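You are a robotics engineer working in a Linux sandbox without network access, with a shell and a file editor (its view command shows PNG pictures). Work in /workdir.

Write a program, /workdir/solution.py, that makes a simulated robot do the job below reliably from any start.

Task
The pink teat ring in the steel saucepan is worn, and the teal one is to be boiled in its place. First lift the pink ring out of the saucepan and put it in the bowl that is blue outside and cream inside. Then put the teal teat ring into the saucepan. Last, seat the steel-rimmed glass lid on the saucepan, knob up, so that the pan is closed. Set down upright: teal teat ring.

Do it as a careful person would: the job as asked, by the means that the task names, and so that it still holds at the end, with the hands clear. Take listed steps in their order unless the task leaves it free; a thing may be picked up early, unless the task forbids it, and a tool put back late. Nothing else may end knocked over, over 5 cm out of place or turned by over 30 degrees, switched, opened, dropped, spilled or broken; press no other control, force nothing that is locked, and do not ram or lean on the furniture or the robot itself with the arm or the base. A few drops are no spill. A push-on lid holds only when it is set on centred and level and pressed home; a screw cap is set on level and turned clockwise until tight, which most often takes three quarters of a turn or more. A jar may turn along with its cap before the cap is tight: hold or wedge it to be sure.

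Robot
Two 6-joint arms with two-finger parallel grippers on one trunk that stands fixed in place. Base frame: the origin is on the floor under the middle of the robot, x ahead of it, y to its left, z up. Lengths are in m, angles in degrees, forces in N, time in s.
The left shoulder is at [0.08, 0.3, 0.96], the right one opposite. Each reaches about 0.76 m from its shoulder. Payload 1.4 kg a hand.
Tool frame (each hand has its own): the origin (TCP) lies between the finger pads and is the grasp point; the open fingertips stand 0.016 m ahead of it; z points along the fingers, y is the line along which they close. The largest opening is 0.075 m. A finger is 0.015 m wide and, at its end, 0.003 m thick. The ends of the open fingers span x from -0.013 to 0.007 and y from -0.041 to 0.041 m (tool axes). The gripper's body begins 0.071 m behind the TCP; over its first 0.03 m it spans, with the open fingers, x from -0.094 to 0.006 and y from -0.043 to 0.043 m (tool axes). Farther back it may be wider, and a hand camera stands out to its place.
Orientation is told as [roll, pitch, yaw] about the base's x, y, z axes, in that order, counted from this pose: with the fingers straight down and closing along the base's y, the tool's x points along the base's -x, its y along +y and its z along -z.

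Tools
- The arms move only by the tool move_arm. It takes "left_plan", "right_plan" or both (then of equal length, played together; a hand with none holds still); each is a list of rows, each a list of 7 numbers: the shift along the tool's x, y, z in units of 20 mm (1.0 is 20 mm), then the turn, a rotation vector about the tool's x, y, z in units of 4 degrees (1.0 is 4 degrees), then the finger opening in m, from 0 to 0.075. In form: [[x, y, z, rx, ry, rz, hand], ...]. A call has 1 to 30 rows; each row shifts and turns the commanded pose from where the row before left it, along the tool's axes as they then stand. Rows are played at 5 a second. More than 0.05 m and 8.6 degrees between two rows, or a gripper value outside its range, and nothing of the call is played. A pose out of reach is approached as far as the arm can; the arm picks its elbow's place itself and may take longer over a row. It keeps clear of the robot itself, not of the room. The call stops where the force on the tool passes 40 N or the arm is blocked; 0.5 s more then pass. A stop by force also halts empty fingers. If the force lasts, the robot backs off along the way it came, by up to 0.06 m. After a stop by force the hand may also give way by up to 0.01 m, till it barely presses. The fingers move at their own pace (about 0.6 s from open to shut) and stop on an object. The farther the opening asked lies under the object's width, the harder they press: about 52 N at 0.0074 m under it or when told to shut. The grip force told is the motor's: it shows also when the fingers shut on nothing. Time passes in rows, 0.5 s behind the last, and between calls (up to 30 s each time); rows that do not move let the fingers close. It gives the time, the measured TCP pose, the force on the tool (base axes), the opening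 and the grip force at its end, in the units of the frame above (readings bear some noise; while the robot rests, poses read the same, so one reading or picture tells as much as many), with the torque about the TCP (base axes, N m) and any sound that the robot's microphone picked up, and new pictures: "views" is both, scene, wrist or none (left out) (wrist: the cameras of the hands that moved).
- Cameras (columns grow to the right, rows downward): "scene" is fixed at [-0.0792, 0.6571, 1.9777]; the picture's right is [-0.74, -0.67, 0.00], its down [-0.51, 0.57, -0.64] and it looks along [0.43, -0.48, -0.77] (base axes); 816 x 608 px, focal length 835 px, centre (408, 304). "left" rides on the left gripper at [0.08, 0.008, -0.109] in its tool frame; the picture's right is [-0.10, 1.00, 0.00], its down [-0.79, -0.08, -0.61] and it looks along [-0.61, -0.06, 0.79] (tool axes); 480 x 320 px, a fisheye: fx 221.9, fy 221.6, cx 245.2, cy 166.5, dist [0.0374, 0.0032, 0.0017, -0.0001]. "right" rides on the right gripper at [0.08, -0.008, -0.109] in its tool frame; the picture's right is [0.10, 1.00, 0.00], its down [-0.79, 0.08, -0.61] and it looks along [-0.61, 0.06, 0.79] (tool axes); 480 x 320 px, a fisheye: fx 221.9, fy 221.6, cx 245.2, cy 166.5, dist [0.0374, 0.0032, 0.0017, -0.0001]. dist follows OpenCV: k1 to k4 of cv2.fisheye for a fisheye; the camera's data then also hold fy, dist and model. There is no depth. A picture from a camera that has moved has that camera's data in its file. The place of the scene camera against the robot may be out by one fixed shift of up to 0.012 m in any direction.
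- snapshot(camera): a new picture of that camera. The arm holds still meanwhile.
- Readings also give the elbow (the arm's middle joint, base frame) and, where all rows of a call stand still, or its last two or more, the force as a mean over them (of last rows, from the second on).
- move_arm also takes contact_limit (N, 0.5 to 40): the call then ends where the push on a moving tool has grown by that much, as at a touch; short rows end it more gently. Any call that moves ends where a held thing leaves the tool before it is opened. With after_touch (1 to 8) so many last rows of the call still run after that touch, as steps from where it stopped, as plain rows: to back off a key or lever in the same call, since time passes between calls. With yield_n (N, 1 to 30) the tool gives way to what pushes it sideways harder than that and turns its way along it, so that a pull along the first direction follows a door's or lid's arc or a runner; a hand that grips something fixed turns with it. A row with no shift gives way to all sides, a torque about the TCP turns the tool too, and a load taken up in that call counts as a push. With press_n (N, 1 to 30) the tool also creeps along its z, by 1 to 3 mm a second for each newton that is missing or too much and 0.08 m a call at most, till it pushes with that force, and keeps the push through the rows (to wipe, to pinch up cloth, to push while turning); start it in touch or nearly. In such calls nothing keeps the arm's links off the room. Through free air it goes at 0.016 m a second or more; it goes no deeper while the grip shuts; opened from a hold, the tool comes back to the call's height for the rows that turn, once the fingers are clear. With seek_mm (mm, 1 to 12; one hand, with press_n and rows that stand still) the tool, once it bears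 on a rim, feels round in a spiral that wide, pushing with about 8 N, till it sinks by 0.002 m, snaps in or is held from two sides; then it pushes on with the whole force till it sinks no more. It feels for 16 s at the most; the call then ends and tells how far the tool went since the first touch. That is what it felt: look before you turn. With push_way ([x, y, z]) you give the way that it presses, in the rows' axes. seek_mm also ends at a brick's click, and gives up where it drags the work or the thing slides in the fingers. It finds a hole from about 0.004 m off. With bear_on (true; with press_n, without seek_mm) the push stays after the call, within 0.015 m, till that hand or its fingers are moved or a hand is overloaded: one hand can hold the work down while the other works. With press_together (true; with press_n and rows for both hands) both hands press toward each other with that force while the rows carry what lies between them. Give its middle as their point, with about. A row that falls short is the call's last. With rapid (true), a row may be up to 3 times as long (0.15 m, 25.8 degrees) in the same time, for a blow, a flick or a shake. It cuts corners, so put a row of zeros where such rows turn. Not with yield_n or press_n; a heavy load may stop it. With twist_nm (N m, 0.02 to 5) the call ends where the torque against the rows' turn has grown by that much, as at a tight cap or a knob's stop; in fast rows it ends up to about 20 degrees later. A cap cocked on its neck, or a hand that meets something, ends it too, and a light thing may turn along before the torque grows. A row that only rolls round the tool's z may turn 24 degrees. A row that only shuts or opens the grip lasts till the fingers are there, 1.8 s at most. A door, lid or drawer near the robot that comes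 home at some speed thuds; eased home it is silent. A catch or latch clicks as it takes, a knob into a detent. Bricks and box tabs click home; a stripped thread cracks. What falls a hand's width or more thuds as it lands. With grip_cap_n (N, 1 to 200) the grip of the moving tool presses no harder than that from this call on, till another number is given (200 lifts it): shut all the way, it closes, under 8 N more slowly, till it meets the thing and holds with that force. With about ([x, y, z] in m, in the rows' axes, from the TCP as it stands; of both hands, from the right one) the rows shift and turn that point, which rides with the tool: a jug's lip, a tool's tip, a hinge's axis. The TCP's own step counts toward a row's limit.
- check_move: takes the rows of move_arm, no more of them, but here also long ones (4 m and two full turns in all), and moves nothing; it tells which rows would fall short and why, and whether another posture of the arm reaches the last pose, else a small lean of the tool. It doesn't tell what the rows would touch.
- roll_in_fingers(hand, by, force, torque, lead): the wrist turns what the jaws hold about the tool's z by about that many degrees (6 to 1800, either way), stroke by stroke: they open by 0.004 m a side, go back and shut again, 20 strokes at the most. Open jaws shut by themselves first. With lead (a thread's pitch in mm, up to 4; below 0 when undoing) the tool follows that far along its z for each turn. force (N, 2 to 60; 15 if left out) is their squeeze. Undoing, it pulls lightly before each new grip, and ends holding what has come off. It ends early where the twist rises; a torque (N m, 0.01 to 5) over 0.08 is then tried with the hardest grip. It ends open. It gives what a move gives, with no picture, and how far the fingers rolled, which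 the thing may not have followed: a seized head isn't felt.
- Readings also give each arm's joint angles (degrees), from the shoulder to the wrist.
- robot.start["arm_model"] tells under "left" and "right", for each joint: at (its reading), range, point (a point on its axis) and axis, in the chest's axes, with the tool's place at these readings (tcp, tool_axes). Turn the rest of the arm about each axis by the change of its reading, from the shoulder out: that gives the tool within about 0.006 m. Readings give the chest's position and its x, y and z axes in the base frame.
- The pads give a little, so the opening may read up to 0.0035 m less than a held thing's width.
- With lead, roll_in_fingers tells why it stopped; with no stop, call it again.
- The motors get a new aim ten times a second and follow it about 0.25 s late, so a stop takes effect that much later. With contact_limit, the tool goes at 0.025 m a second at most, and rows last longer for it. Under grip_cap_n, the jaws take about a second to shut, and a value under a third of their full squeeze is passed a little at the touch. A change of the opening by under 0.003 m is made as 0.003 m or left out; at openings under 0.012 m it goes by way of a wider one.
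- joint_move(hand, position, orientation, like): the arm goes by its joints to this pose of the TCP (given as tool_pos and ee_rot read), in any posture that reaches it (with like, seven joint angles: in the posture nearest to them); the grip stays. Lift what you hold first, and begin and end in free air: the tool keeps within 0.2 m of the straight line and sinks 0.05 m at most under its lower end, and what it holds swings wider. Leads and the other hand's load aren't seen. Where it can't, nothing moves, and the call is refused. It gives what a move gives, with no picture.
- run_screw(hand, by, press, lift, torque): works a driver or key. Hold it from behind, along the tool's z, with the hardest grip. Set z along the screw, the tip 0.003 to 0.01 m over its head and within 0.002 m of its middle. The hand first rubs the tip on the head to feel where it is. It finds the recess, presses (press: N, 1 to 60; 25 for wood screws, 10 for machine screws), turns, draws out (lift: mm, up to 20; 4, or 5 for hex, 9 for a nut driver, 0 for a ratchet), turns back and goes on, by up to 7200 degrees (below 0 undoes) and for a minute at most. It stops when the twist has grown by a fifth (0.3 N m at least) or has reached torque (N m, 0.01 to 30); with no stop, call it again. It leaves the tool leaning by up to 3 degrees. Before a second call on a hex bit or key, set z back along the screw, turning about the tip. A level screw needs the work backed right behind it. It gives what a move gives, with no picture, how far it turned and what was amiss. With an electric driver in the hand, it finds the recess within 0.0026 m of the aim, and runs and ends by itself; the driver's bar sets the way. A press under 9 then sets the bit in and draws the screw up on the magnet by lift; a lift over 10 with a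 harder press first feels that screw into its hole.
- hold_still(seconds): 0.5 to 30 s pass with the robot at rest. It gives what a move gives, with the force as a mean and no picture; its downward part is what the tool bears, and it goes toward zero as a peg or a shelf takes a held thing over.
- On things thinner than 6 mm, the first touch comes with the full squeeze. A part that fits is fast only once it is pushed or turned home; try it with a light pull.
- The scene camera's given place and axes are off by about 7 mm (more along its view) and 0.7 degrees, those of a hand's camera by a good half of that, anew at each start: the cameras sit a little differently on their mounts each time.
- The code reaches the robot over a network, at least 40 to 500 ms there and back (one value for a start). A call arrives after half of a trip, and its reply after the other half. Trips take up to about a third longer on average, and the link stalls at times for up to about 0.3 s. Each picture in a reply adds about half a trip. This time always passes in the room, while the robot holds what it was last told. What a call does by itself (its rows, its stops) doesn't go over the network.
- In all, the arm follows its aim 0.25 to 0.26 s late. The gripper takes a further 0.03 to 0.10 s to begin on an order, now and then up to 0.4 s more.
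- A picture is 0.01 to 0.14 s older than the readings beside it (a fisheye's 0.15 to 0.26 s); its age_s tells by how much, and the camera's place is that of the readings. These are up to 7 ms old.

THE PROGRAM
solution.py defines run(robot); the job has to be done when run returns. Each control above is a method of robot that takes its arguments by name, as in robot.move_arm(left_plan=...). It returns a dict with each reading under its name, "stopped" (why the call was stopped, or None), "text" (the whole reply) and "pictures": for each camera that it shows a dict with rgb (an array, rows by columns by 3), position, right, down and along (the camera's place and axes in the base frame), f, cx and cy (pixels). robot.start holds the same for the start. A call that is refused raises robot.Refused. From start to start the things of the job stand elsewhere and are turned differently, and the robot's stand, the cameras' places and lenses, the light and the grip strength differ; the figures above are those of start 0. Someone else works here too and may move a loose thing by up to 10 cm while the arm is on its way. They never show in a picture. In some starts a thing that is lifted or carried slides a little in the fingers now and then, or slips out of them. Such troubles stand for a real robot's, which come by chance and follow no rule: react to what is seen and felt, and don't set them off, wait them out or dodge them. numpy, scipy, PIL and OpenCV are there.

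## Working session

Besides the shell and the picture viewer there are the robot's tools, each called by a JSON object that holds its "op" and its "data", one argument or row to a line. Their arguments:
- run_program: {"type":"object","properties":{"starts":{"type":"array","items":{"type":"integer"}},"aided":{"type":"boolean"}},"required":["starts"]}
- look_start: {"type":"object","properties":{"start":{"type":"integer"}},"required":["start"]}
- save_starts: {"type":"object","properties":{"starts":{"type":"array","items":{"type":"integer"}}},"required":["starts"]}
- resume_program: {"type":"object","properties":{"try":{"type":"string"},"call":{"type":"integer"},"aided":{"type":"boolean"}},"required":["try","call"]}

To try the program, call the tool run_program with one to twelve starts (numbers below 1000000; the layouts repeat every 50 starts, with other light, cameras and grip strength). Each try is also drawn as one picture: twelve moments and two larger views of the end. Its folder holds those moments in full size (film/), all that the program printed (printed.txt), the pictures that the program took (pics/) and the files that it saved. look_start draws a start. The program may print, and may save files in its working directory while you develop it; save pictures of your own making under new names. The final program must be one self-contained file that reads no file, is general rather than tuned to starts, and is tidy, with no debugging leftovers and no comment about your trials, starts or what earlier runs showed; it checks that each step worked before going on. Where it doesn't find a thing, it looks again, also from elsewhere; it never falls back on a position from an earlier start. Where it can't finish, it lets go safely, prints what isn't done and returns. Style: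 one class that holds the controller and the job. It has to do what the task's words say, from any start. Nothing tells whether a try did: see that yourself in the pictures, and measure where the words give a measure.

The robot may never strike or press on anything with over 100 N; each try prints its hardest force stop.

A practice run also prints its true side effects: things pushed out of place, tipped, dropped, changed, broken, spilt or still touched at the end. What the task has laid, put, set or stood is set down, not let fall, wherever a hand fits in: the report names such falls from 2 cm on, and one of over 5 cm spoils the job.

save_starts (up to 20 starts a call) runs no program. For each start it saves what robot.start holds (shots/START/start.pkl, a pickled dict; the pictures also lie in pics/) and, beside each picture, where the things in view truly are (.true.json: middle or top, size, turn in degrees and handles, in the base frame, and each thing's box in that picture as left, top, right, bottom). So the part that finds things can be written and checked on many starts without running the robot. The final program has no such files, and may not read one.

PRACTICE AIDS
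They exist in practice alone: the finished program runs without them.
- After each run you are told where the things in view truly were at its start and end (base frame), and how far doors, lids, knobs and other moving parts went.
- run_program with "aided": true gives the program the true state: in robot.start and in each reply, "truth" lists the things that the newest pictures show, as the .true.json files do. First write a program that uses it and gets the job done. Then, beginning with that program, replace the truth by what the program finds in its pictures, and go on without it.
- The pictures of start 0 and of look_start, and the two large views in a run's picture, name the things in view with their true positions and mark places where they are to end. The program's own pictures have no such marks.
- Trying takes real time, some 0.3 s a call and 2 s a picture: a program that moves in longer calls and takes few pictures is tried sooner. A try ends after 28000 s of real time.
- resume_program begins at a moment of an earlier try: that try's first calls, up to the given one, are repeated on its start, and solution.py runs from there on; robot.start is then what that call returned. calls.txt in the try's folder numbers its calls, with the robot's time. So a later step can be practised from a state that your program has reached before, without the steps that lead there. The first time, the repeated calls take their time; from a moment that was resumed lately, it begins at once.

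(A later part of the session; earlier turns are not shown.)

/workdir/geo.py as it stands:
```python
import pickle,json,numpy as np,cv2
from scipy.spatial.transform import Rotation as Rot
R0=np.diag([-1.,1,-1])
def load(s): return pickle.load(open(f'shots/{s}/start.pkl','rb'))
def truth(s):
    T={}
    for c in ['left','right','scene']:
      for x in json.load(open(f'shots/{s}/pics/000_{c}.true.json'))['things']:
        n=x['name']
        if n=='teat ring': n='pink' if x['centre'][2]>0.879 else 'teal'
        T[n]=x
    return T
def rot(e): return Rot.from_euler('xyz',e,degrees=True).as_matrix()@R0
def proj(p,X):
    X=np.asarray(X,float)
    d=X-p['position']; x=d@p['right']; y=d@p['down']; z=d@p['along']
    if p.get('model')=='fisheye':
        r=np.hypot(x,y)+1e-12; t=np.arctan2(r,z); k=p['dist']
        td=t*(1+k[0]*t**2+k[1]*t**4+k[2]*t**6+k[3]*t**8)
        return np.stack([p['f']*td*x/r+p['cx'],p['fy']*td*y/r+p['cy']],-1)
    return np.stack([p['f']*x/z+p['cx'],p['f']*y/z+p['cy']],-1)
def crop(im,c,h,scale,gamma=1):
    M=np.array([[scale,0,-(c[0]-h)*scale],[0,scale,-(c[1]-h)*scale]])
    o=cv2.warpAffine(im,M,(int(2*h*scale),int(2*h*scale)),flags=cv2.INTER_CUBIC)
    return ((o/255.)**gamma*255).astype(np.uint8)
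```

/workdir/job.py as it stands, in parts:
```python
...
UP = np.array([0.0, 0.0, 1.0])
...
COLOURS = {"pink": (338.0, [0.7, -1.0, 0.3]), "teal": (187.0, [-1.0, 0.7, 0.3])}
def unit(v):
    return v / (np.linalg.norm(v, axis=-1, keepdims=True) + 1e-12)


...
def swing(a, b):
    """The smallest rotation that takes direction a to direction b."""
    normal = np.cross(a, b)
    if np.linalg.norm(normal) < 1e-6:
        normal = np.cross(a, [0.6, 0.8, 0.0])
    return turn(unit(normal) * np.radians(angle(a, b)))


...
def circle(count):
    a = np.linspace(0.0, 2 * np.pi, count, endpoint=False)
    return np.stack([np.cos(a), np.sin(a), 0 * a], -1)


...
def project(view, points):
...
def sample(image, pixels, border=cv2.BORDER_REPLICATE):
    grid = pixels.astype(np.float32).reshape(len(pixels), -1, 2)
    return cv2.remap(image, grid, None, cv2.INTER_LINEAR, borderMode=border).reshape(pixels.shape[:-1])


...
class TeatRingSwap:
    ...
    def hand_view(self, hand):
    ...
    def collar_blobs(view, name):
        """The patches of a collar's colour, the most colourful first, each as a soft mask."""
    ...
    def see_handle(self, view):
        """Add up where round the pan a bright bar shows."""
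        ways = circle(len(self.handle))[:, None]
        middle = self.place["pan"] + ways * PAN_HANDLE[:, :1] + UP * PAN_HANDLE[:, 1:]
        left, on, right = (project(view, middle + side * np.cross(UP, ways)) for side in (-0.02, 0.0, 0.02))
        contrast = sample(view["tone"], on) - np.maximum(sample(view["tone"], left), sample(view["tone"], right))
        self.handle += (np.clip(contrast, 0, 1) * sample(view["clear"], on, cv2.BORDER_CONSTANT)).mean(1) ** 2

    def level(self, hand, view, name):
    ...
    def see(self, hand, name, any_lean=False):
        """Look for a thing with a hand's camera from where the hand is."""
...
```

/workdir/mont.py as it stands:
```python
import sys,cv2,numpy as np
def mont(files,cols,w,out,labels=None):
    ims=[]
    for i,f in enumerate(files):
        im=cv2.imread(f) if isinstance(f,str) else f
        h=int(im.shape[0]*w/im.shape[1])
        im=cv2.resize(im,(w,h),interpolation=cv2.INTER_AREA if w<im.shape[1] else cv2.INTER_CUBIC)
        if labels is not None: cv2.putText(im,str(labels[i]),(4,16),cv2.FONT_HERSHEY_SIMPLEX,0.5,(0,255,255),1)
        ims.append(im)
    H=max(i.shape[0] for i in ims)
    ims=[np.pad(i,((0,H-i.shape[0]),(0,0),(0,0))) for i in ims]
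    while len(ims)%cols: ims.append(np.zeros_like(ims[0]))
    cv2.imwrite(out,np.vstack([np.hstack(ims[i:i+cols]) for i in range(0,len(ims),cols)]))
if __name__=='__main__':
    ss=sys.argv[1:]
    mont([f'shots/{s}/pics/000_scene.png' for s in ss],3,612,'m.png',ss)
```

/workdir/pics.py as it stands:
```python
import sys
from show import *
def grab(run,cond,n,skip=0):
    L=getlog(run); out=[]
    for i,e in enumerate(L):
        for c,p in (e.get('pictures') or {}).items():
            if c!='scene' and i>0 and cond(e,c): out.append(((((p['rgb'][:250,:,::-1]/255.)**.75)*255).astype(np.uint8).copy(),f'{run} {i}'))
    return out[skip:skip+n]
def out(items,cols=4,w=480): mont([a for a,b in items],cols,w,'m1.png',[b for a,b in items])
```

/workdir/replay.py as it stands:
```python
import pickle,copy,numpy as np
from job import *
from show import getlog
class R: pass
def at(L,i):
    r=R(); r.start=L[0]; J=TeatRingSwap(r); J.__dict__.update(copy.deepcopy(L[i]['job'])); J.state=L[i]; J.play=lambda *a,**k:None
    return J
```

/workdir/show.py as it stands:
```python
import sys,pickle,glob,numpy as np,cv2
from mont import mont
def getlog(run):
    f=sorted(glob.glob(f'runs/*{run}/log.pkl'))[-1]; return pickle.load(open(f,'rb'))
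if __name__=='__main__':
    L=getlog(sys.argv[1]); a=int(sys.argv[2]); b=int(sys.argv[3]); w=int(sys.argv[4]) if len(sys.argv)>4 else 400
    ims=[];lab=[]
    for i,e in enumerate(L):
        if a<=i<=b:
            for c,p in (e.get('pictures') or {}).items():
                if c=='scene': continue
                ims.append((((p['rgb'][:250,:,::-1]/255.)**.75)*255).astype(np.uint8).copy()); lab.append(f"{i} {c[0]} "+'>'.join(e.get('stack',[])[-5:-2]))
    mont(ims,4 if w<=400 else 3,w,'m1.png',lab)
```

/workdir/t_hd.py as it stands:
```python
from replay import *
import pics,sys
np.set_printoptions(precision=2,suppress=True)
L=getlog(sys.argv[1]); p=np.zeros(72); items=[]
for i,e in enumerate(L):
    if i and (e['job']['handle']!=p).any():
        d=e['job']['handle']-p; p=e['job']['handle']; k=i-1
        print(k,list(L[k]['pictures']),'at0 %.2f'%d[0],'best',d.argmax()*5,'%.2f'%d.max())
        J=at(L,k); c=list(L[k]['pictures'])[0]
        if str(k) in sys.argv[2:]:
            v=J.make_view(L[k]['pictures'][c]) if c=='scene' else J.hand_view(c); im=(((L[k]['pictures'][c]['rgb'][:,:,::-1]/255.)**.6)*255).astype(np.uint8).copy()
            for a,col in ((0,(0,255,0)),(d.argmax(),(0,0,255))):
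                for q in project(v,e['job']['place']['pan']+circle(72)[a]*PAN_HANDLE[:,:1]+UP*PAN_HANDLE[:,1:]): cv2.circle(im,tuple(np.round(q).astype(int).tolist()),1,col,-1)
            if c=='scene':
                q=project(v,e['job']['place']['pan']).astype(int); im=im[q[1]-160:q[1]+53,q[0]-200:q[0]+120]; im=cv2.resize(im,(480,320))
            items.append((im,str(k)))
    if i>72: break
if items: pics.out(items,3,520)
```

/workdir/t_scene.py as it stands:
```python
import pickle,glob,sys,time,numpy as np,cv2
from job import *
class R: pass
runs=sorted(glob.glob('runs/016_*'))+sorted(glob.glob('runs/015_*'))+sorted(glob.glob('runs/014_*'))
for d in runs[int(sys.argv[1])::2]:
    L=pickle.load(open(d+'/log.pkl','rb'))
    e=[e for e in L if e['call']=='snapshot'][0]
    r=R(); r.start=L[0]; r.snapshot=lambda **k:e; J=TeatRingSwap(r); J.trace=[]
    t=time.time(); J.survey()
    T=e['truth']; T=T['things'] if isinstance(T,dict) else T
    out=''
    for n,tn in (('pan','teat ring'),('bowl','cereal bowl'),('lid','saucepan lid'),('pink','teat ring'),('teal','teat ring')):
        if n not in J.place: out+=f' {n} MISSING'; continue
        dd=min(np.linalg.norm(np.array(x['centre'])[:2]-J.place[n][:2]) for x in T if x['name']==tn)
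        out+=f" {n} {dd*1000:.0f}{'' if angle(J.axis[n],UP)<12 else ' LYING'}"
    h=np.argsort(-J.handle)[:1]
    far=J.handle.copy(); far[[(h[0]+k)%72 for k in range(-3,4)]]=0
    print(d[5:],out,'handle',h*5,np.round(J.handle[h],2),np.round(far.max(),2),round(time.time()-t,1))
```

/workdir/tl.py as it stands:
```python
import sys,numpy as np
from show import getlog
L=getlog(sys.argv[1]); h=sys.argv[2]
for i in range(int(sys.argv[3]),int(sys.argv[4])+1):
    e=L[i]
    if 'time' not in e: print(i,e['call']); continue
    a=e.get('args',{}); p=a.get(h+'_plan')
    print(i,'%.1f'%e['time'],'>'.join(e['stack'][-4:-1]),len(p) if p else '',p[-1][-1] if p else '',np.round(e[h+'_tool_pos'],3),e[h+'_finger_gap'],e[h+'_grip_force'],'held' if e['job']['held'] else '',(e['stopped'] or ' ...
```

```bash
cd /workdir && python t_hd.py 020_start335 5 16 17 19 22 48 >/dev/null
```

```text
(no output)
```

View /workdir/m1.png

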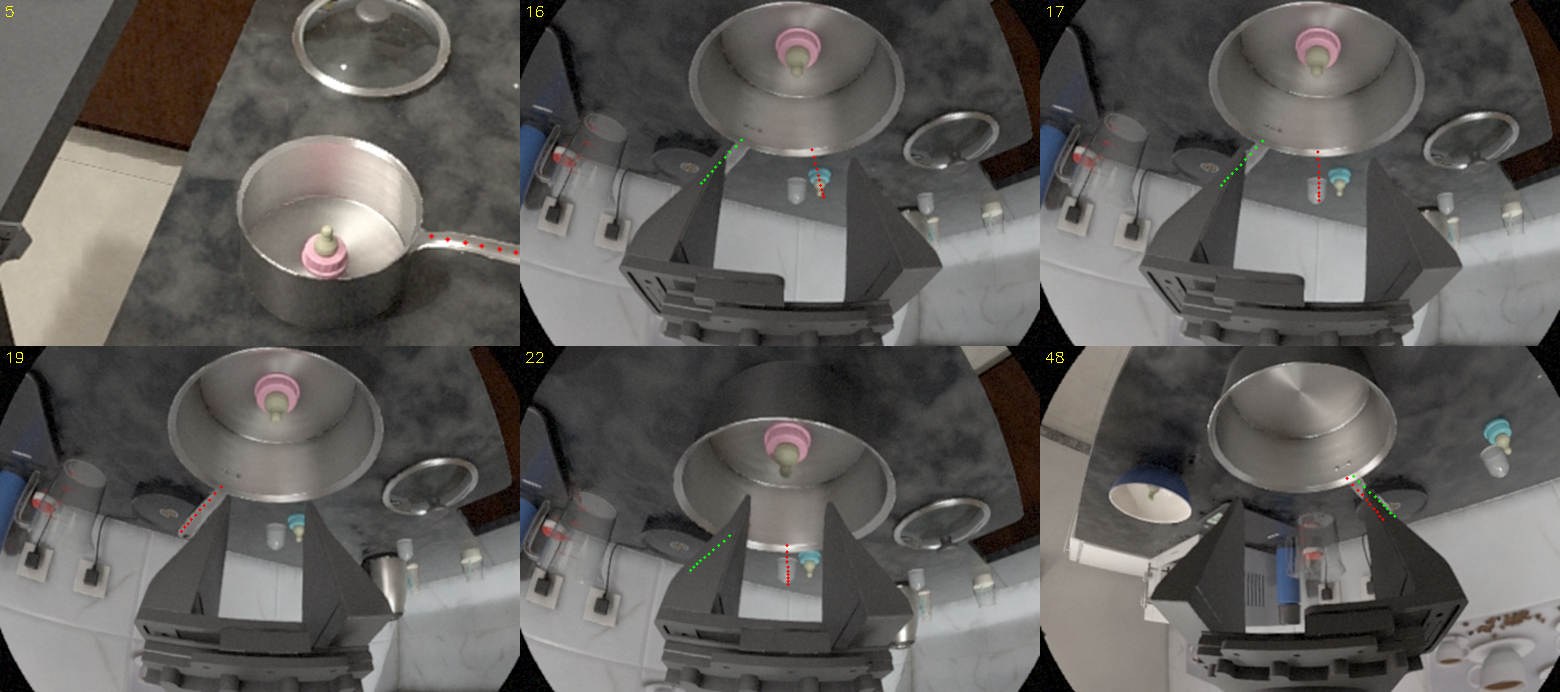

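```bash
cd /workdir && python - <<'E'
s=open('job.py').read()
def rep(a,b,n=1):
    global s
    assert s.count(a)==n,(s.count(a),a); s=s.replace(a,b)
rep('''        """Add up where round the pan a bright bar shows."""''','''        """Note where round the pan a bright bar shows; a view from above counts for more than a flat one."""''')
rep('''        self.handle += (np.clip(contrast, 0, 1) * sample(view["clear"], on, cv2.BORDER_CONSTANT)).mean(1) ** 2
''','''        shown = np.clip(contrast, 0, 1) * sample(view["clear"], on, cv2.BORDER_CONSTANT)
        self.handle = np.maximum(self.handle, (shown * unit(view["origin"] - middle)[..., 2]).mean(1))
''')
open('job.py','w').write(s)
E
cat > t_ap.py <<'E'
from replay import *
import pics,sys
np.set_printoptions(precision=1,suppress=True)
L=getlog(sys.argv[1]); nm=sys.argv[2]; h='right' if nm=='pink' else 'left'; items=[]
for i in map(int,sys.argv[3:]):
    J=at(L,i); b=J.place[nm]; ok=J.see(h,nm,'confirm' in L[i]['stack']); v=J.hand_view(h)
    im=cv2.resize((((L[i]['pictures'][h]['rgb'][:,:,::-1]/255.)**.7)*255).astype(np.uint8),None,fx=2,fy=2)
    cs,_=cv2.findContours((v['clear']>0).astype(np.uint8),cv2.RETR_LIST,cv2.CHAIN_APPROX_NONE); cv2.drawContours(im,[c*2 for c in cs],-1,(0,255,255),1)
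    F=swing(UP,J.axis[nm])
    for foot,col in ((b,(0,0,255)),(J.place[nm],(0,255,0))):
        for r,z in ((.023,0),(.0205,.0175),(.006,.047)):
            cv2.polylines(im,[((project(v,foot+(circle(40)*r+UP*z)@F.T)+.5)*2).astype(np.int32)],True,col,1)
    items.append((im[:440,200:780],str(i))); print(i,ok,J.dbg,(J.place[nm]-b)*1000,'handle',J.handle.argmax()*5)
pics.out(items,4,420)
E
python t_ap.py 020_start213 teal 68 70 72 74 76 91 93 117
```

```text
68 True 1.1455312639124033 [ 3.3 -0.1  0.4] handle 0
70 True 0.9528749549840208 [-9.8 10.8 -0.7] handle 0
72 True 0.9164465556206965 [ 1.1  3.9 -0.2] handle 0
74 True 0.8681127051396221 [0.9 1.8 0.2] handle 0
76 True 0.8983508789013079 [-1.   3.7 -0.5] handle 0Traceback (most recent call last):
  File "/workdir/t_ap.py", line 6, in <module>
    J=at(L,i); b=J.place[nm]; ok=J.see(h,nm,'confirm' in L[i]['stack']); v=J.hand_view(h)
                                 ~~~~~^^^^^^^^^^^^^^^^^^^^^^^^^^^^^^^^^
  File "/workdir/job.py", line 656, in see
    view = self.look(hand)
  File "/workdir/job.py", line 315, in look
    return self.hand_view(hand)
           ~~~~~~~~~~~~~~^^^^^^
  File "/workdir/job.py", line 318, in hand_view
    view = self.make_view(self.state["pictures"][hand])
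                          ~~~~~~~~~~~~~~~~~~~~~~^^^^^^
KeyError: 'left'
```

View /workdir/m1.png

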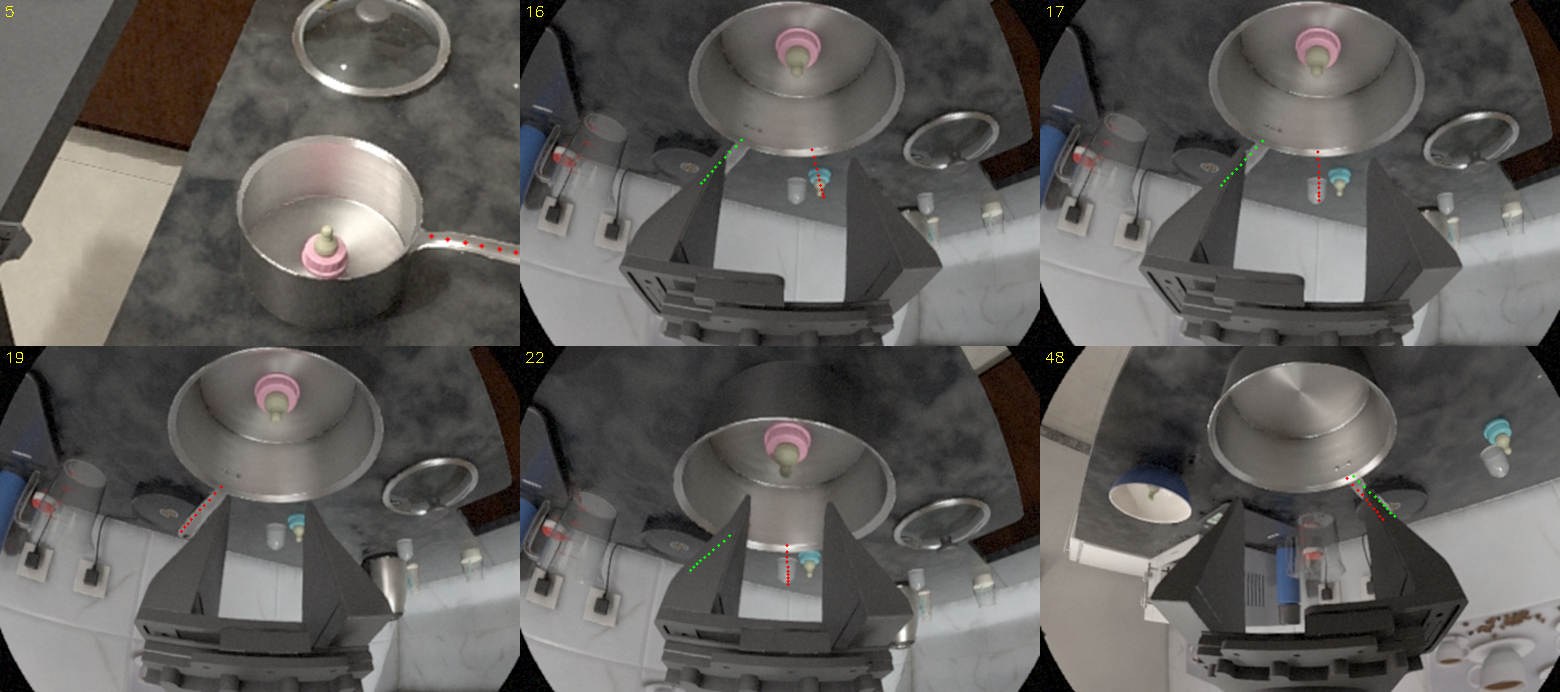

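```bash
cd /workdir && python t_ap.py 020_start213 teal 64 66 68 70 72 74 76 90; python tl.py 020_start213 left 62 77 | cut -c1-120; python kin2.py 020_start213 left 62 78 | cut -c1-200
```

```text
64 True 1.1581367206815583 [11.1  1.4 -8.3] handle 0
66 True 1.1524279708506922 [ 1.9 -0.1  1. ] handle 0
68 True 1.1455312639124033 [ 3.3 -0.1  0.4] handle 0
70 True 0.9528749549840208 [-9.8 10.8 -0.7] handle 0
72 True 0.9164465556206965 [ 1.1  3.9 -0.2] handle 0
74 True 0.8681127051396221 [0.9 1.8 0.2] handle 0
76 True 0.8983508789013079 [-1.   3.7 -0.5] handle 0
90 True 0.973578011441669 [-7.7  2.7 -1.3] handle 0
62 108.7 pick>travel>move 10 0.045 [0.713 0.252 1.022] 0.045 0.1   
63 110.3 pick>approach>move 4 0.045 [0.73  0.249 0.972] 0.045 0.1   
64 111.4 approach>see>look 1 0.045 [0.73  0.249 0.972] 0.045 0.0   
65 113.3 pick>approach>move 4 0.045 [0.754 0.243 0.924] 0.045 0.1   
66 114.3 approach>see>look 1 0.045 [0.754 0.243 0.923] 0.045 0.0   
67 115.9 pick>approach>move 2 0.045 [0.776 0.233 0.908] 0.045 0.1   
68 116.9 approach>see>look 1 0.045 [0.778 0.232 0.914] 0.045 0.1   
69 118.4 pick>approach>move 2 0.045 [0.782 0.229 0.873] 0.045 0.0   
70 119.4 approach>see>look 1 0.045 [0.784 0.228 0.877] 0.045 0.1   
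71 120.8 approach>nudge>move 1 0.045 [0.787 0.231 0.88 ] 0.045 0.0   
72 121.8 approach>see>look 1 0.045 [0.786 0.232 0.88 ] 0.045 0.0   
73 123.2 approach>nudge>move 1 0.045 [0.788 0.242 0.881] 0.045 0.0   
74 124.2 approach>see>look 1 0.045 [0.788 0.242 0.88 ] 0.045 0.0   
75 125.5 approach>nudge>move 1 0.045 [0.788 0.244 0.882] 0.045 0.1   
76 126.5 approach>see>look 1 0.045 [0.788 0.244 0.882] 0.045 0.0   
77 129.9 pick>lift>move 11 0.045 [0.73  0.273 1.016] 0.045 0.1   
rms mm 0.20868989870552357 before 0.21890354210101684
63 appro q [49.3 59.7  7. ] dq [  3.8   6.4 -12.5] dcmd [  4.1   6.5 -11.6] lag [-0.  -1.   0.2 -0.1  0.1  0.2] off [ 0  1 10] [3.4, 0.1, 2.1]
65 appro q [59.2 51.8  5.7] dq [ 9.9 -7.9 -1.3] dcmd [ 9.9 -8.5 -1.5] lag [-0.3 -1.   0.8  0.1 -0.3 -0.2] off [-2  3  5] [3.7, 0.9, 1.1]
67 appro q [68.7 37.3 10.2] dq [  9.5 -14.5   4.5] dcmd [  9.  -13.5   4.3] lag [-0.3 -0.5 -0.3  0.2 -0.2 -0.2] off [1 3 7] [-11.3, 1.4, 0.7]
69 appro q [76.1 29.3 12.3] dq [ 7.4 -8.   2.1] dcmd [ 6.2 -6.8  0.6] lag [-0.3  0.7 -1.4  1.8 -0.3 -0.3] off [-1  4 -3] [-2.4, 1.2, 0.2]
71 nudge q [76.2 29.1 10.6] dq [ 0.1 -0.2 -1.7] dcmd [-0.5  0.9 -1.6] lag [ 0.3  1.3 -2.6  1.6  0.2  0.1] off [ 1 -3 -1] [-2.7, 0.4, 0.6]
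73 nudge q [75.5 30.7  9.1] dq [-0.7  1.6 -1.5] dcmd [-0.4  0.7 -0.8] lag [ 0.2  1.  -1.7  1.   0.3  0.2] off [ 1 -2 -2] [1.9, -0.4, 0.4]
75 nudge q [75.  31.9  7.9] dq [-0.5  1.2 -1.2] dcmd [-0.1  0.2 -0.4] lag [ 0.2  0.6 -0.7  0.2  0.4  0.3] off [ 0 -1 -2] [-9.0, -0.2, -0.2]
77 lift q [49.  50.2 17. ] dq [-26.   18.3   9.1] dcmd [-26.4  17.    9.8] lag [ 0.2  0.9  0.6 -0.5  0.5  0.5] off [  1  -1 -14] [-0.7, 0.4, -3.4]
```

View /workdir/m1.png

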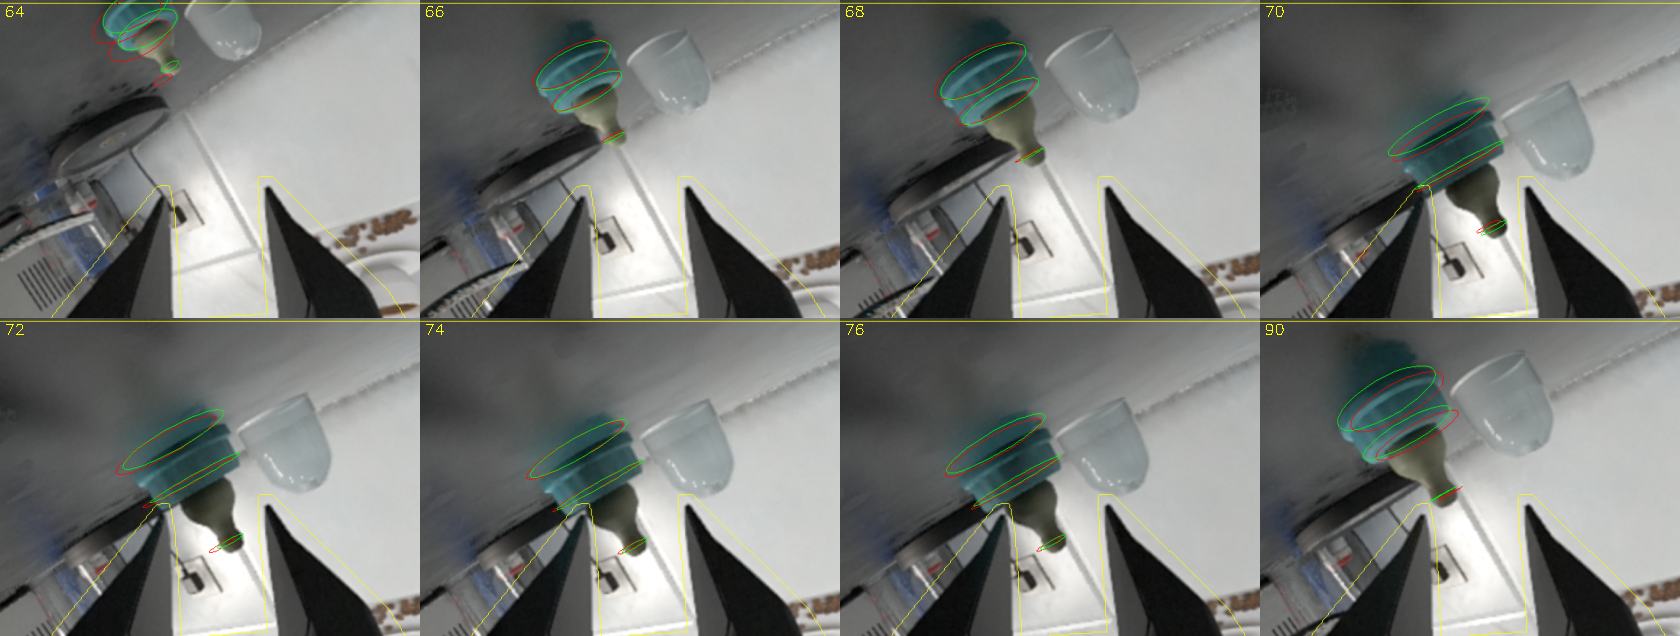

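```bash
cd /workdir && python tl.py 020_start213 left 88 97 | cut -c1-120; python kin2.py 020_start213 left 85 98 | cut -c1-200; python - <<'E'
from show import *
L=getlog('020_start213')
for i in (91,93,95): print(np.round(L[i]['args']['left_plan'],2), [l for l in L[i]['text'].split('\n') if not l.startswith(('left_','right_','chest','time'))])
E
cat t_plan.py | head -30
```

```text
88 148.3 approach>see>look 1 0.045 [0.778 0.235 0.909] 0.045 0.0   
89 149.7 pick>approach>move 2 0.045 [0.784 0.234 0.878] 0.045 0.0   
90 150.8 approach>see>look 1 0.045 [0.791 0.233 0.906] 0.045 0.0   
91 152.4 approach>nudge>move 2 0.045 [0.774 0.234 0.858] 0.045 0.1   
92 153.5 approach>see>look 1 0.045 [0.78  0.234 0.871] 0.045 0.1   
93 154.9 approach>nudge>move 1 0.045 [0.792 0.235 0.904] 0.045 0.0   
94 155.9 approach>see>look 1 0.045 [0.798 0.233 0.944] 0.045 0.0   
95 157.2 approach>nudge>move 3 0.045 [0.794 0.235 0.922] 0.045 0.0   
96 158.2 approach>see>look 1 0.045 [0.783 0.236 0.87 ] 0.045 0.0   
97 161.7 pick>lift>move 12 0.045 [0.724 0.265 1.018] 0.045 0.1   
rms mm 0.20868989870552357 before 0.21890354210101684
87 appro q [70.8 33.  13.6] dq [ 10.2 -15.    4.3] dcmd [  9.9 -14.8   4.8] lag [-0.3 -0.2 -0.5  1.2 -0.4 -0.2] off [-1  3  2] [6.3, 0.8, 0.1]
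89 appro q [81.1 17.4 19.9] dq [ 10.3 -15.6   6.3] dcmd [ 11.4 -18.9   7.5] lag [-0.4 -1.2  2.9 -0.1 -0.5 -0.2] off [-4  4 -7] [-4.6, 0.9, 1.2]
91 nudge q [81.7 17.7 23.1] dq [0.6 0.3 3.2] dcmd [ 0.5 -0.8  5.2] lag [-0.2 -1.1  4.  -2.1 -0.1 -0.3] off [ -2   3 -10] [5.4, 1.4, -1.5]
93 nudge q [80.7 15.5 18.4] dq [-1.  -2.2 -4.7] dcmd [ 0.1  0.  -4.9] lag [-0.  -2.2  1.8 -1.9  0.1  0. ] off [ 3  1 20] [-3.4, -0.1, 3.0]
95 nudge q [80.5 12.9 19.7] dq [-0.2 -2.6  1.3] dcmd [ 2.2 -0.   8.2] lag [ 0.  -4.6 -0.8 -8.8  0.9 -2. ] off [23  2 92] [-1.7, -2.0, 5.3]
97 lift q [51.9 41.  27.7] dq [-28.6  28.1   8. ] dcmd [-17.8   0.   16.1] lag [ -0.  -15.4  27.3 -16.9  -0.1  -0.9] off [-20   1  21] [-10.1, -1.3, -5.6]
[[ 0.41 -0.31 -0.08  0.37  0.47 -0.23  0.04]
 [ 0.42 -0.31 -0.05  0.37  0.47 -0.23  0.04]] ["left joints allow a turn about the tool's z of: [80.0, 0.0]"]
[[-0.67  0.76  0.07 -0.72 -0.91  0.44  0.04]] ["left joints allow a turn about the tool's z of: [10.0, 0.0]"]
[[ 0.56 -0.41  0.1   0.48  0.61 -0.3   0.04]
 [ 1.13 -0.8   0.28  0.96  1.23 -0.6   0.04]
 [ 0.56 -0.36  0.22  0.48  0.61 -0.3   0.04]] ['left hand out of reach, approached as far as the arm can: row 1 (row 1: the arm is stretched; short by 0.006 m and 2.0 degrees)', "left joints allow a turn about the tool's z of: [80.0, 0.0]"]
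from t_scene import *
for s in [0,37,38,32,13,17,24,34,41,47,40,15,44,16,1]:
    J=mk(geo.load(s)); T=geo.truth(s); P=tpos(T); P['teal']=T['teal']['centre']
    J.place={n:np.r_[p[:2],.85] for n,p in P.items()}; J.axis={n:UP for n in P}; J.axis["pink"]=UP; print(s)
    t=time.time(); J.plan_grasp('left','teal','pan')
    if s in(0,40,17,44):
        J.place['pink']=J.place['pan']+[0,0,.005]; J.plan_grasp('right','pink','bowl'); del J.place['pink'],J.place['teal']; J.plan_grasp('left','lid','pan')
print(time.time()-t)
```

```bash
cd /workdir && python - <<'E'
import geo,numpy as np
o=[]
for s in range(50):
    try: T=geo.truth(s)
    except Exception as e: continue
    if 'teal' not in T: print(s,'no teal'); continue
    t=np.array(T['teal']['centre']); o.append((round(float(np.hypot(t[0]-.06,t[1]-.3)),3),s,t[:2].tolist()))
print(sorted(o)[::-1][:16]); print([a for a,_,_ in sorted(o)])
E
python - <<'E'
import glob,pickle,numpy as np
# how the disturber moved things
for d in sorted(glob.glob('/workdir/runs/0*')):
    try: L=pickle.load(open(d+'/log.pkl','rb'))
    except Exception: continue
    if int(d.split('/')[-1][:3])<13: continue
    last={}
    for i,e in enumerate(L):
        j=e.get('job') or {}
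        for t in e.get('truth') or []:
            n=t['name']; c=np.array(t['centre'])
            if n=='teat ring': n='teal' if abs(c[2]-.876)<.001 and c[1]>-.05 and c[0]>.5 else None
            if n not in('teal','cereal bowl','saucepan lid','saucepan') or (n=='saucepan lid' and abs(c[2]-.879)>.002): continue
            last.setdefault(n,[c,c]); 
            if not j.get('held') and not any((x.get('job') or {}).get('held') and x['job']['held'][0][:3] in n for x in L[max(0,i-60):i]): last[n][1]=c
    for n,(a,b) in last.items():
        if np.linalg.norm(a-b)>.025: print(d.split('/')[-1],n,a[:2],np.round(b-a,3)[:2])
E
```

```text
[(0.747, 0, [0.802, 0.216]), (0.741, 37, [0.781, 0.13]), (0.732, 38, [0.787, 0.214]), (0.729, 32, [0.779, 0.182]), (0.725, 13, [0.782, 0.23]), (0.724, 17, [0.762, 0.122]), (0.722, 24, [0.777, 0.219]), (0.71, 34, [0.757, 0.166]), (0.708, 47, [0.764, 0.223]), (0.707, 41, [0.755, 0.17]), (0.689, 44, [0.724, 0.116]), (0.687, 21, [0.742, 0.216]), (0.686, 22, [0.735, 0.177]), (0.682, 8, [0.717, 0.117]), (0.68, 9, [0.738, 0.253]), (0.674, 7, [0.727, 0.206])]
[0.536, 0.544, 0.559, 0.565, 0.579, 0.586, 0.599, 0.608, 0.617, 0.618, 0.624, 0.625, 0.627, 0.635, 0.637, 0.638, 0.64, 0.64, 0.643, 0.644, 0.648, 0.652, 0.653, 0.655, 0.656, 0.656, 0.656, 0.659, 0.659, 0.66, 0.667, 0.669, 0.673, 0.673, 0.674, 0.68, 0.682, 0.686, 0.687, 0.689, 0.707, 0.708, 0.71, 0.722, 0.724, 0.725, 0.729, 0.732, 0.741, 0.747]
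014_start15 saucepan lid [0.434 0.3  ] [ 0.033 -0.044]
015_start40 teal [0.715 0.294] [ 0.062 -0.002]
016_start208 teal [0.717 0.117] [-0.036  0.09 ]
016_start218 saucepan lid [0.555 0.436] [-0.051 -0.004]
016_start25 teal [0.691 0.079] [0.045 0.062]
018_start320 saucepan [ 0.583 -0.02 ] [-0.028 -0.029]
019_start209 saucepan lid [0.572 0.396] [-0.052  0.029]
019_start326 teal [0.661 0.206] [0.044 0.05 ]
019_start333 teal [0.678 0.276] [ 0.055 -0.084]
019_start335 saucepan lid [0.469 0.297] [ 0.059 -0.033]
020_start213 teal [0.782 0.23 ] [0.027 0.011]
020_start330 teal [0.689 0.163] [-0.011 -0.076]
020_start335 teal [0.727 0.207] [ 0.032 -0.08 ]
020_start336 teal [0.695 0.297] [-0.025  0.061]
```

```bash
cd /workdir && for d in runs/*_start{0,100,37,38,338,32,332,13,213,17,117,24,324,134}; do [ -f $d/out.txt ] && echo "$(basename $d): $(grep -m1 'teal plan' $d/out.txt | cut -c10-70) | $(grep -m1 '^teal 0.07' $d/out.txt | cut -c10-45) | n=$(grep -c 'teal plan' $d/out.txt) $(grep 'check teal' $d/out.txt | tail -1 | cut -c11-50)"; done; python - <<'E'
from show import *
from job import *
for r in ('020_start213','019_start213','020_start338','019_start332','018_start324','020_start341','020_start209'):
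    L=getlog(r)
    i=next(i for i,e in enumerate(L) if i and 'fill_pan' in e['stack'] and 'approach' in e['stack'])
    print(r,'lean',np.round(np.degrees(Rotation.from_matrix(L[i]['job']['lean']['left']).as_rotvec()),1),'elbow',[L[k]['left_joint angles'][3] for k in range(i+1,i+11,2)])
E
```

```text
010_start0:  -10.0 76.0 60.0 cost 129.4 reach 0.0160 room 0.0165 |  | n=6  [253.1 133.6  11.6] 0.0
011_start0:  |  | n=0 
012_start0:  |  | n=0 
013_start0:  0.0 68.0 -45.0 cost 54.8 reach 0.0084 room 0.0159 |  True s0.92 [-6.6  2.9  6.9] err [2. | n=6  [245.2 136.3  -1.1] 0.0
014_start0:  0.0 68.0 -45.0 cost 49.7 reach 0.0109 room 0.0159 |  True s0.93 [-4.5  2.1  5.5] err [ 0 | n=6  [245.7 137.   -3.9] 0.0
015_start0:  0.0 68.0 -45.0 cost 46.7 reach 0.0136 room 0.0157 |  True s0.92 [-2.4  2.   3.7] err [1. | n=1  [-1.6  0.3 -0.1] 0.0
010_start37:  -10.0 74.0 50.0 cost 126.2 reach 0.0137 room 0.0197 |  | n=6  [237.7 133.4   0.7] 0.0
013_start37:  |  | n=0 
014_start37:  0.0 66.0 30.0 cost 29.1 reach 0.0123 room 0.0172 |  True s0.92 [3.4 2.4 3.5] err [ 1.9  | n=1  [ 2.5  0.2 -0.1] 0.0
020_start338:  0.0 66.0 25.0 cost 24.5 reach 0.0135 room 0.0159 |  True s1.14 [ 4.  -3.2  2.4] [0. 0.  | n=1  [-3.9  4.7 -0.1] 0.0
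019_start332:  0.0 66.0 30.0 cost 27.0 reach 0.0157 room 0.0168 |  True s1.14 [-0.3 -3.7  2.4] [0. 0.  | n=1  [-1.8  4.3 -0.1] 0.0
016_start213:  -10.0 68.0 35.0 cost 33.9 reach 0.0149 room 0.0165 |  True s0.94 [ 1.9  5.2 -2.8] err [1. | n=1  [-1.   2.5 -0.1] 0.0
017_start213:  |  | n=0 
018_start213:  -20.0 66.0 30.0 cost 29.4 reach 0.0154 room 0.0172 |  True s1.16 [ 9.8  0.3 -8.6] [0. 0.  | n=1  [-11.7   6.6  -0.1] 0.0
019_start213:  -20.0 66.0 30.0 cost 30.1 reach 0.0141 room 0.0168 |  True s1.15 [ 9.6  1.3 -8.4] [0. 0.  | n=1  [-5.3 -1.3 -0.1] 0.0
020_start213:  -20.0 66.0 25.0 cost 27.0 reach 0.0134 room 0.0159 |  True s1.16 [11.1  1.4 -8.3] [0. 0.  | n=11  [249.5 201.4  -5. ] 0.0
013_start17:  |  | n=0 
015_start17:  10.0 66.0 -35.0 cost 39.2 reach 0.0154 room 0.0130 |  True s0.93 [-0.8  8.   0.5] err [ 2 | n=1  [-2.7  0.9 -0.1] 0.0
013_start24:  |  | n=0 
014_start24:  0.0 62.0 10.0 cost 15.8 reach 0.0135 room 0.0160 |  True s0.92 [ 1.  -6.5  2.8] err [ 3 | n=1  [ 3.1  3.3 -0.1] 0.0
018_start324:  0.0 62.0 10.0 cost 14.9 reach 0.0151 room 0.0160 |  True s1.13 [  4.5 -10.2   2.2] [0.  | n=1  [-57.2 -37.   25.4] 108.9
020_start213 lean [ 1.9 -2.9 -1.1] elbow [59.7, 51.8, 36.6, 29.7, 30.0]
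019_start213 lean [ 2.  -3.1 -1.1] elbow [60.1, 53.6, 35.3, 28.9, 28.1]
020_start338 lean [-1.7  2.7  1.1] elbow [61.6, 53.8, 46.0, 38.6, 37.6]
019_start332 lean [-0.3  2.8  0.5] elbow [62.9, 58.8, 47.4, 42.6, 41.5]
018_start324 lean [-0.8  3.2  0.7] elbow [62.7, 52.4, 45.4, 35.9, 50.3]
020_start341 lean [-0.   2.6  0. ] elbow [62.3, 57.8, 47.2, 46.6, 44.9]
020_start209 lean [-0.9 -3.7  0.4] elbow [62.2, 53.4, 39.3, 37.7, 36.9]
```

```bash
cd /workdir && cat > t_bl.py <<'E'
from replay import *
import pics,sys
items=[]
for a in sys.argv[1:]:
    r,i=a.split(':'); L=getlog(r); i=int(i); J=at(L,i); v=J.hand_view('left'); b=J.collar_blobs(v,'teal')[0]
    c=project(v,J.place['teal']+UP*.018).astype(int); sl=np.s_[max(c[1]-55,0):max(c[1]-55,0)+110,c[0]-70:c[0]+70]
    im=(((L[i]['pictures']['left']['rgb'][:,:,::-1]/255.)**.6)*255).astype(np.uint8)
    ch=v['colour']@np.float32(COLOURS['teal'][1]); pu=ch/(v['grey']+15)
    g=lambda x:np.dstack([np.clip(x[sl]*255,0,255).astype(np.uint8)]*3)
    items.append((cv2.resize(np.hstack([im[sl],g(b),g(ch/ch[sl].max()),g(pu/pu[sl].max())]),None,fx=1.5,fy=1.5),a))
pics.out(items,2,840)
E
python t_bl.py 020_start213:68 020_start213:70 020_start213:76 020_start213:90 020_start338:68 020_start209:68 020_start341:70 020_start335:75
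```

```text
Traceback (most recent call last):
  File "/workdir/t_bl.py", line 5, in <module>
    r,i=a.split(':'); L=getlog(r); i=int(i); J=at(L,i); v=J.hand_view('left'); b=J.collar_blobs(v,'teal')[0]
                                                          ~~~~~~~~~~~^^^^^^^^
  File "/workdir/job.py", line 318, in hand_view
    view = self.make_view(self.state["pictures"][hand])
                          ~~~~~~~~~~~~~~~~~~~~~~^^^^^^
KeyError: 'left'
```

View /workdir/m1.png

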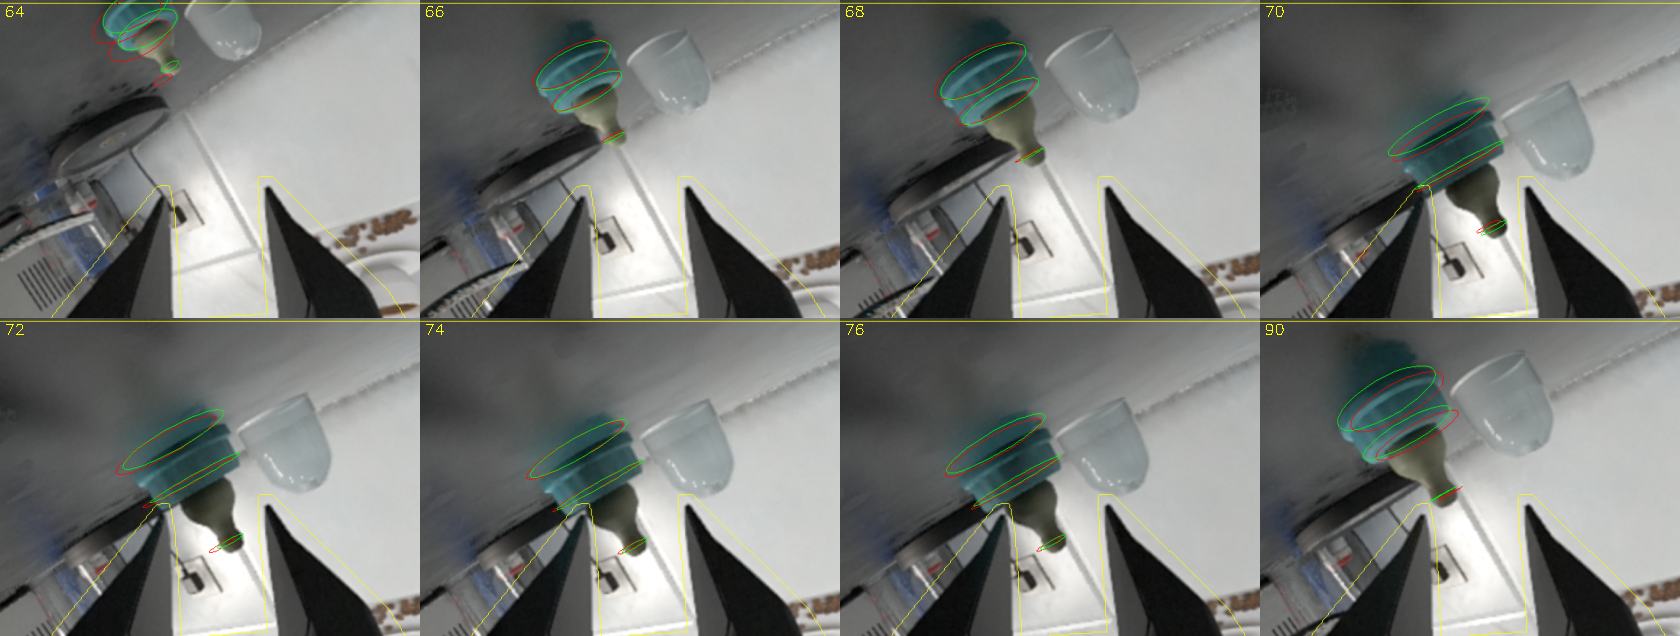

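```bash
cd /workdir && sed -i "s/i=int(i); J=at/i=next(k for k in range(int(i),0,-1) if 'left' in L[k]['pictures'] and 'approach' in L[k]['stack']); J=at/" t_bl.py && python t_bl.py 020_start213:68 020_start213:70 020_start213:76 020_start213:90 020_start338:75 020_start209:75 020_start341:75 020_start335:75 && echo ok
```

```text
ok
```

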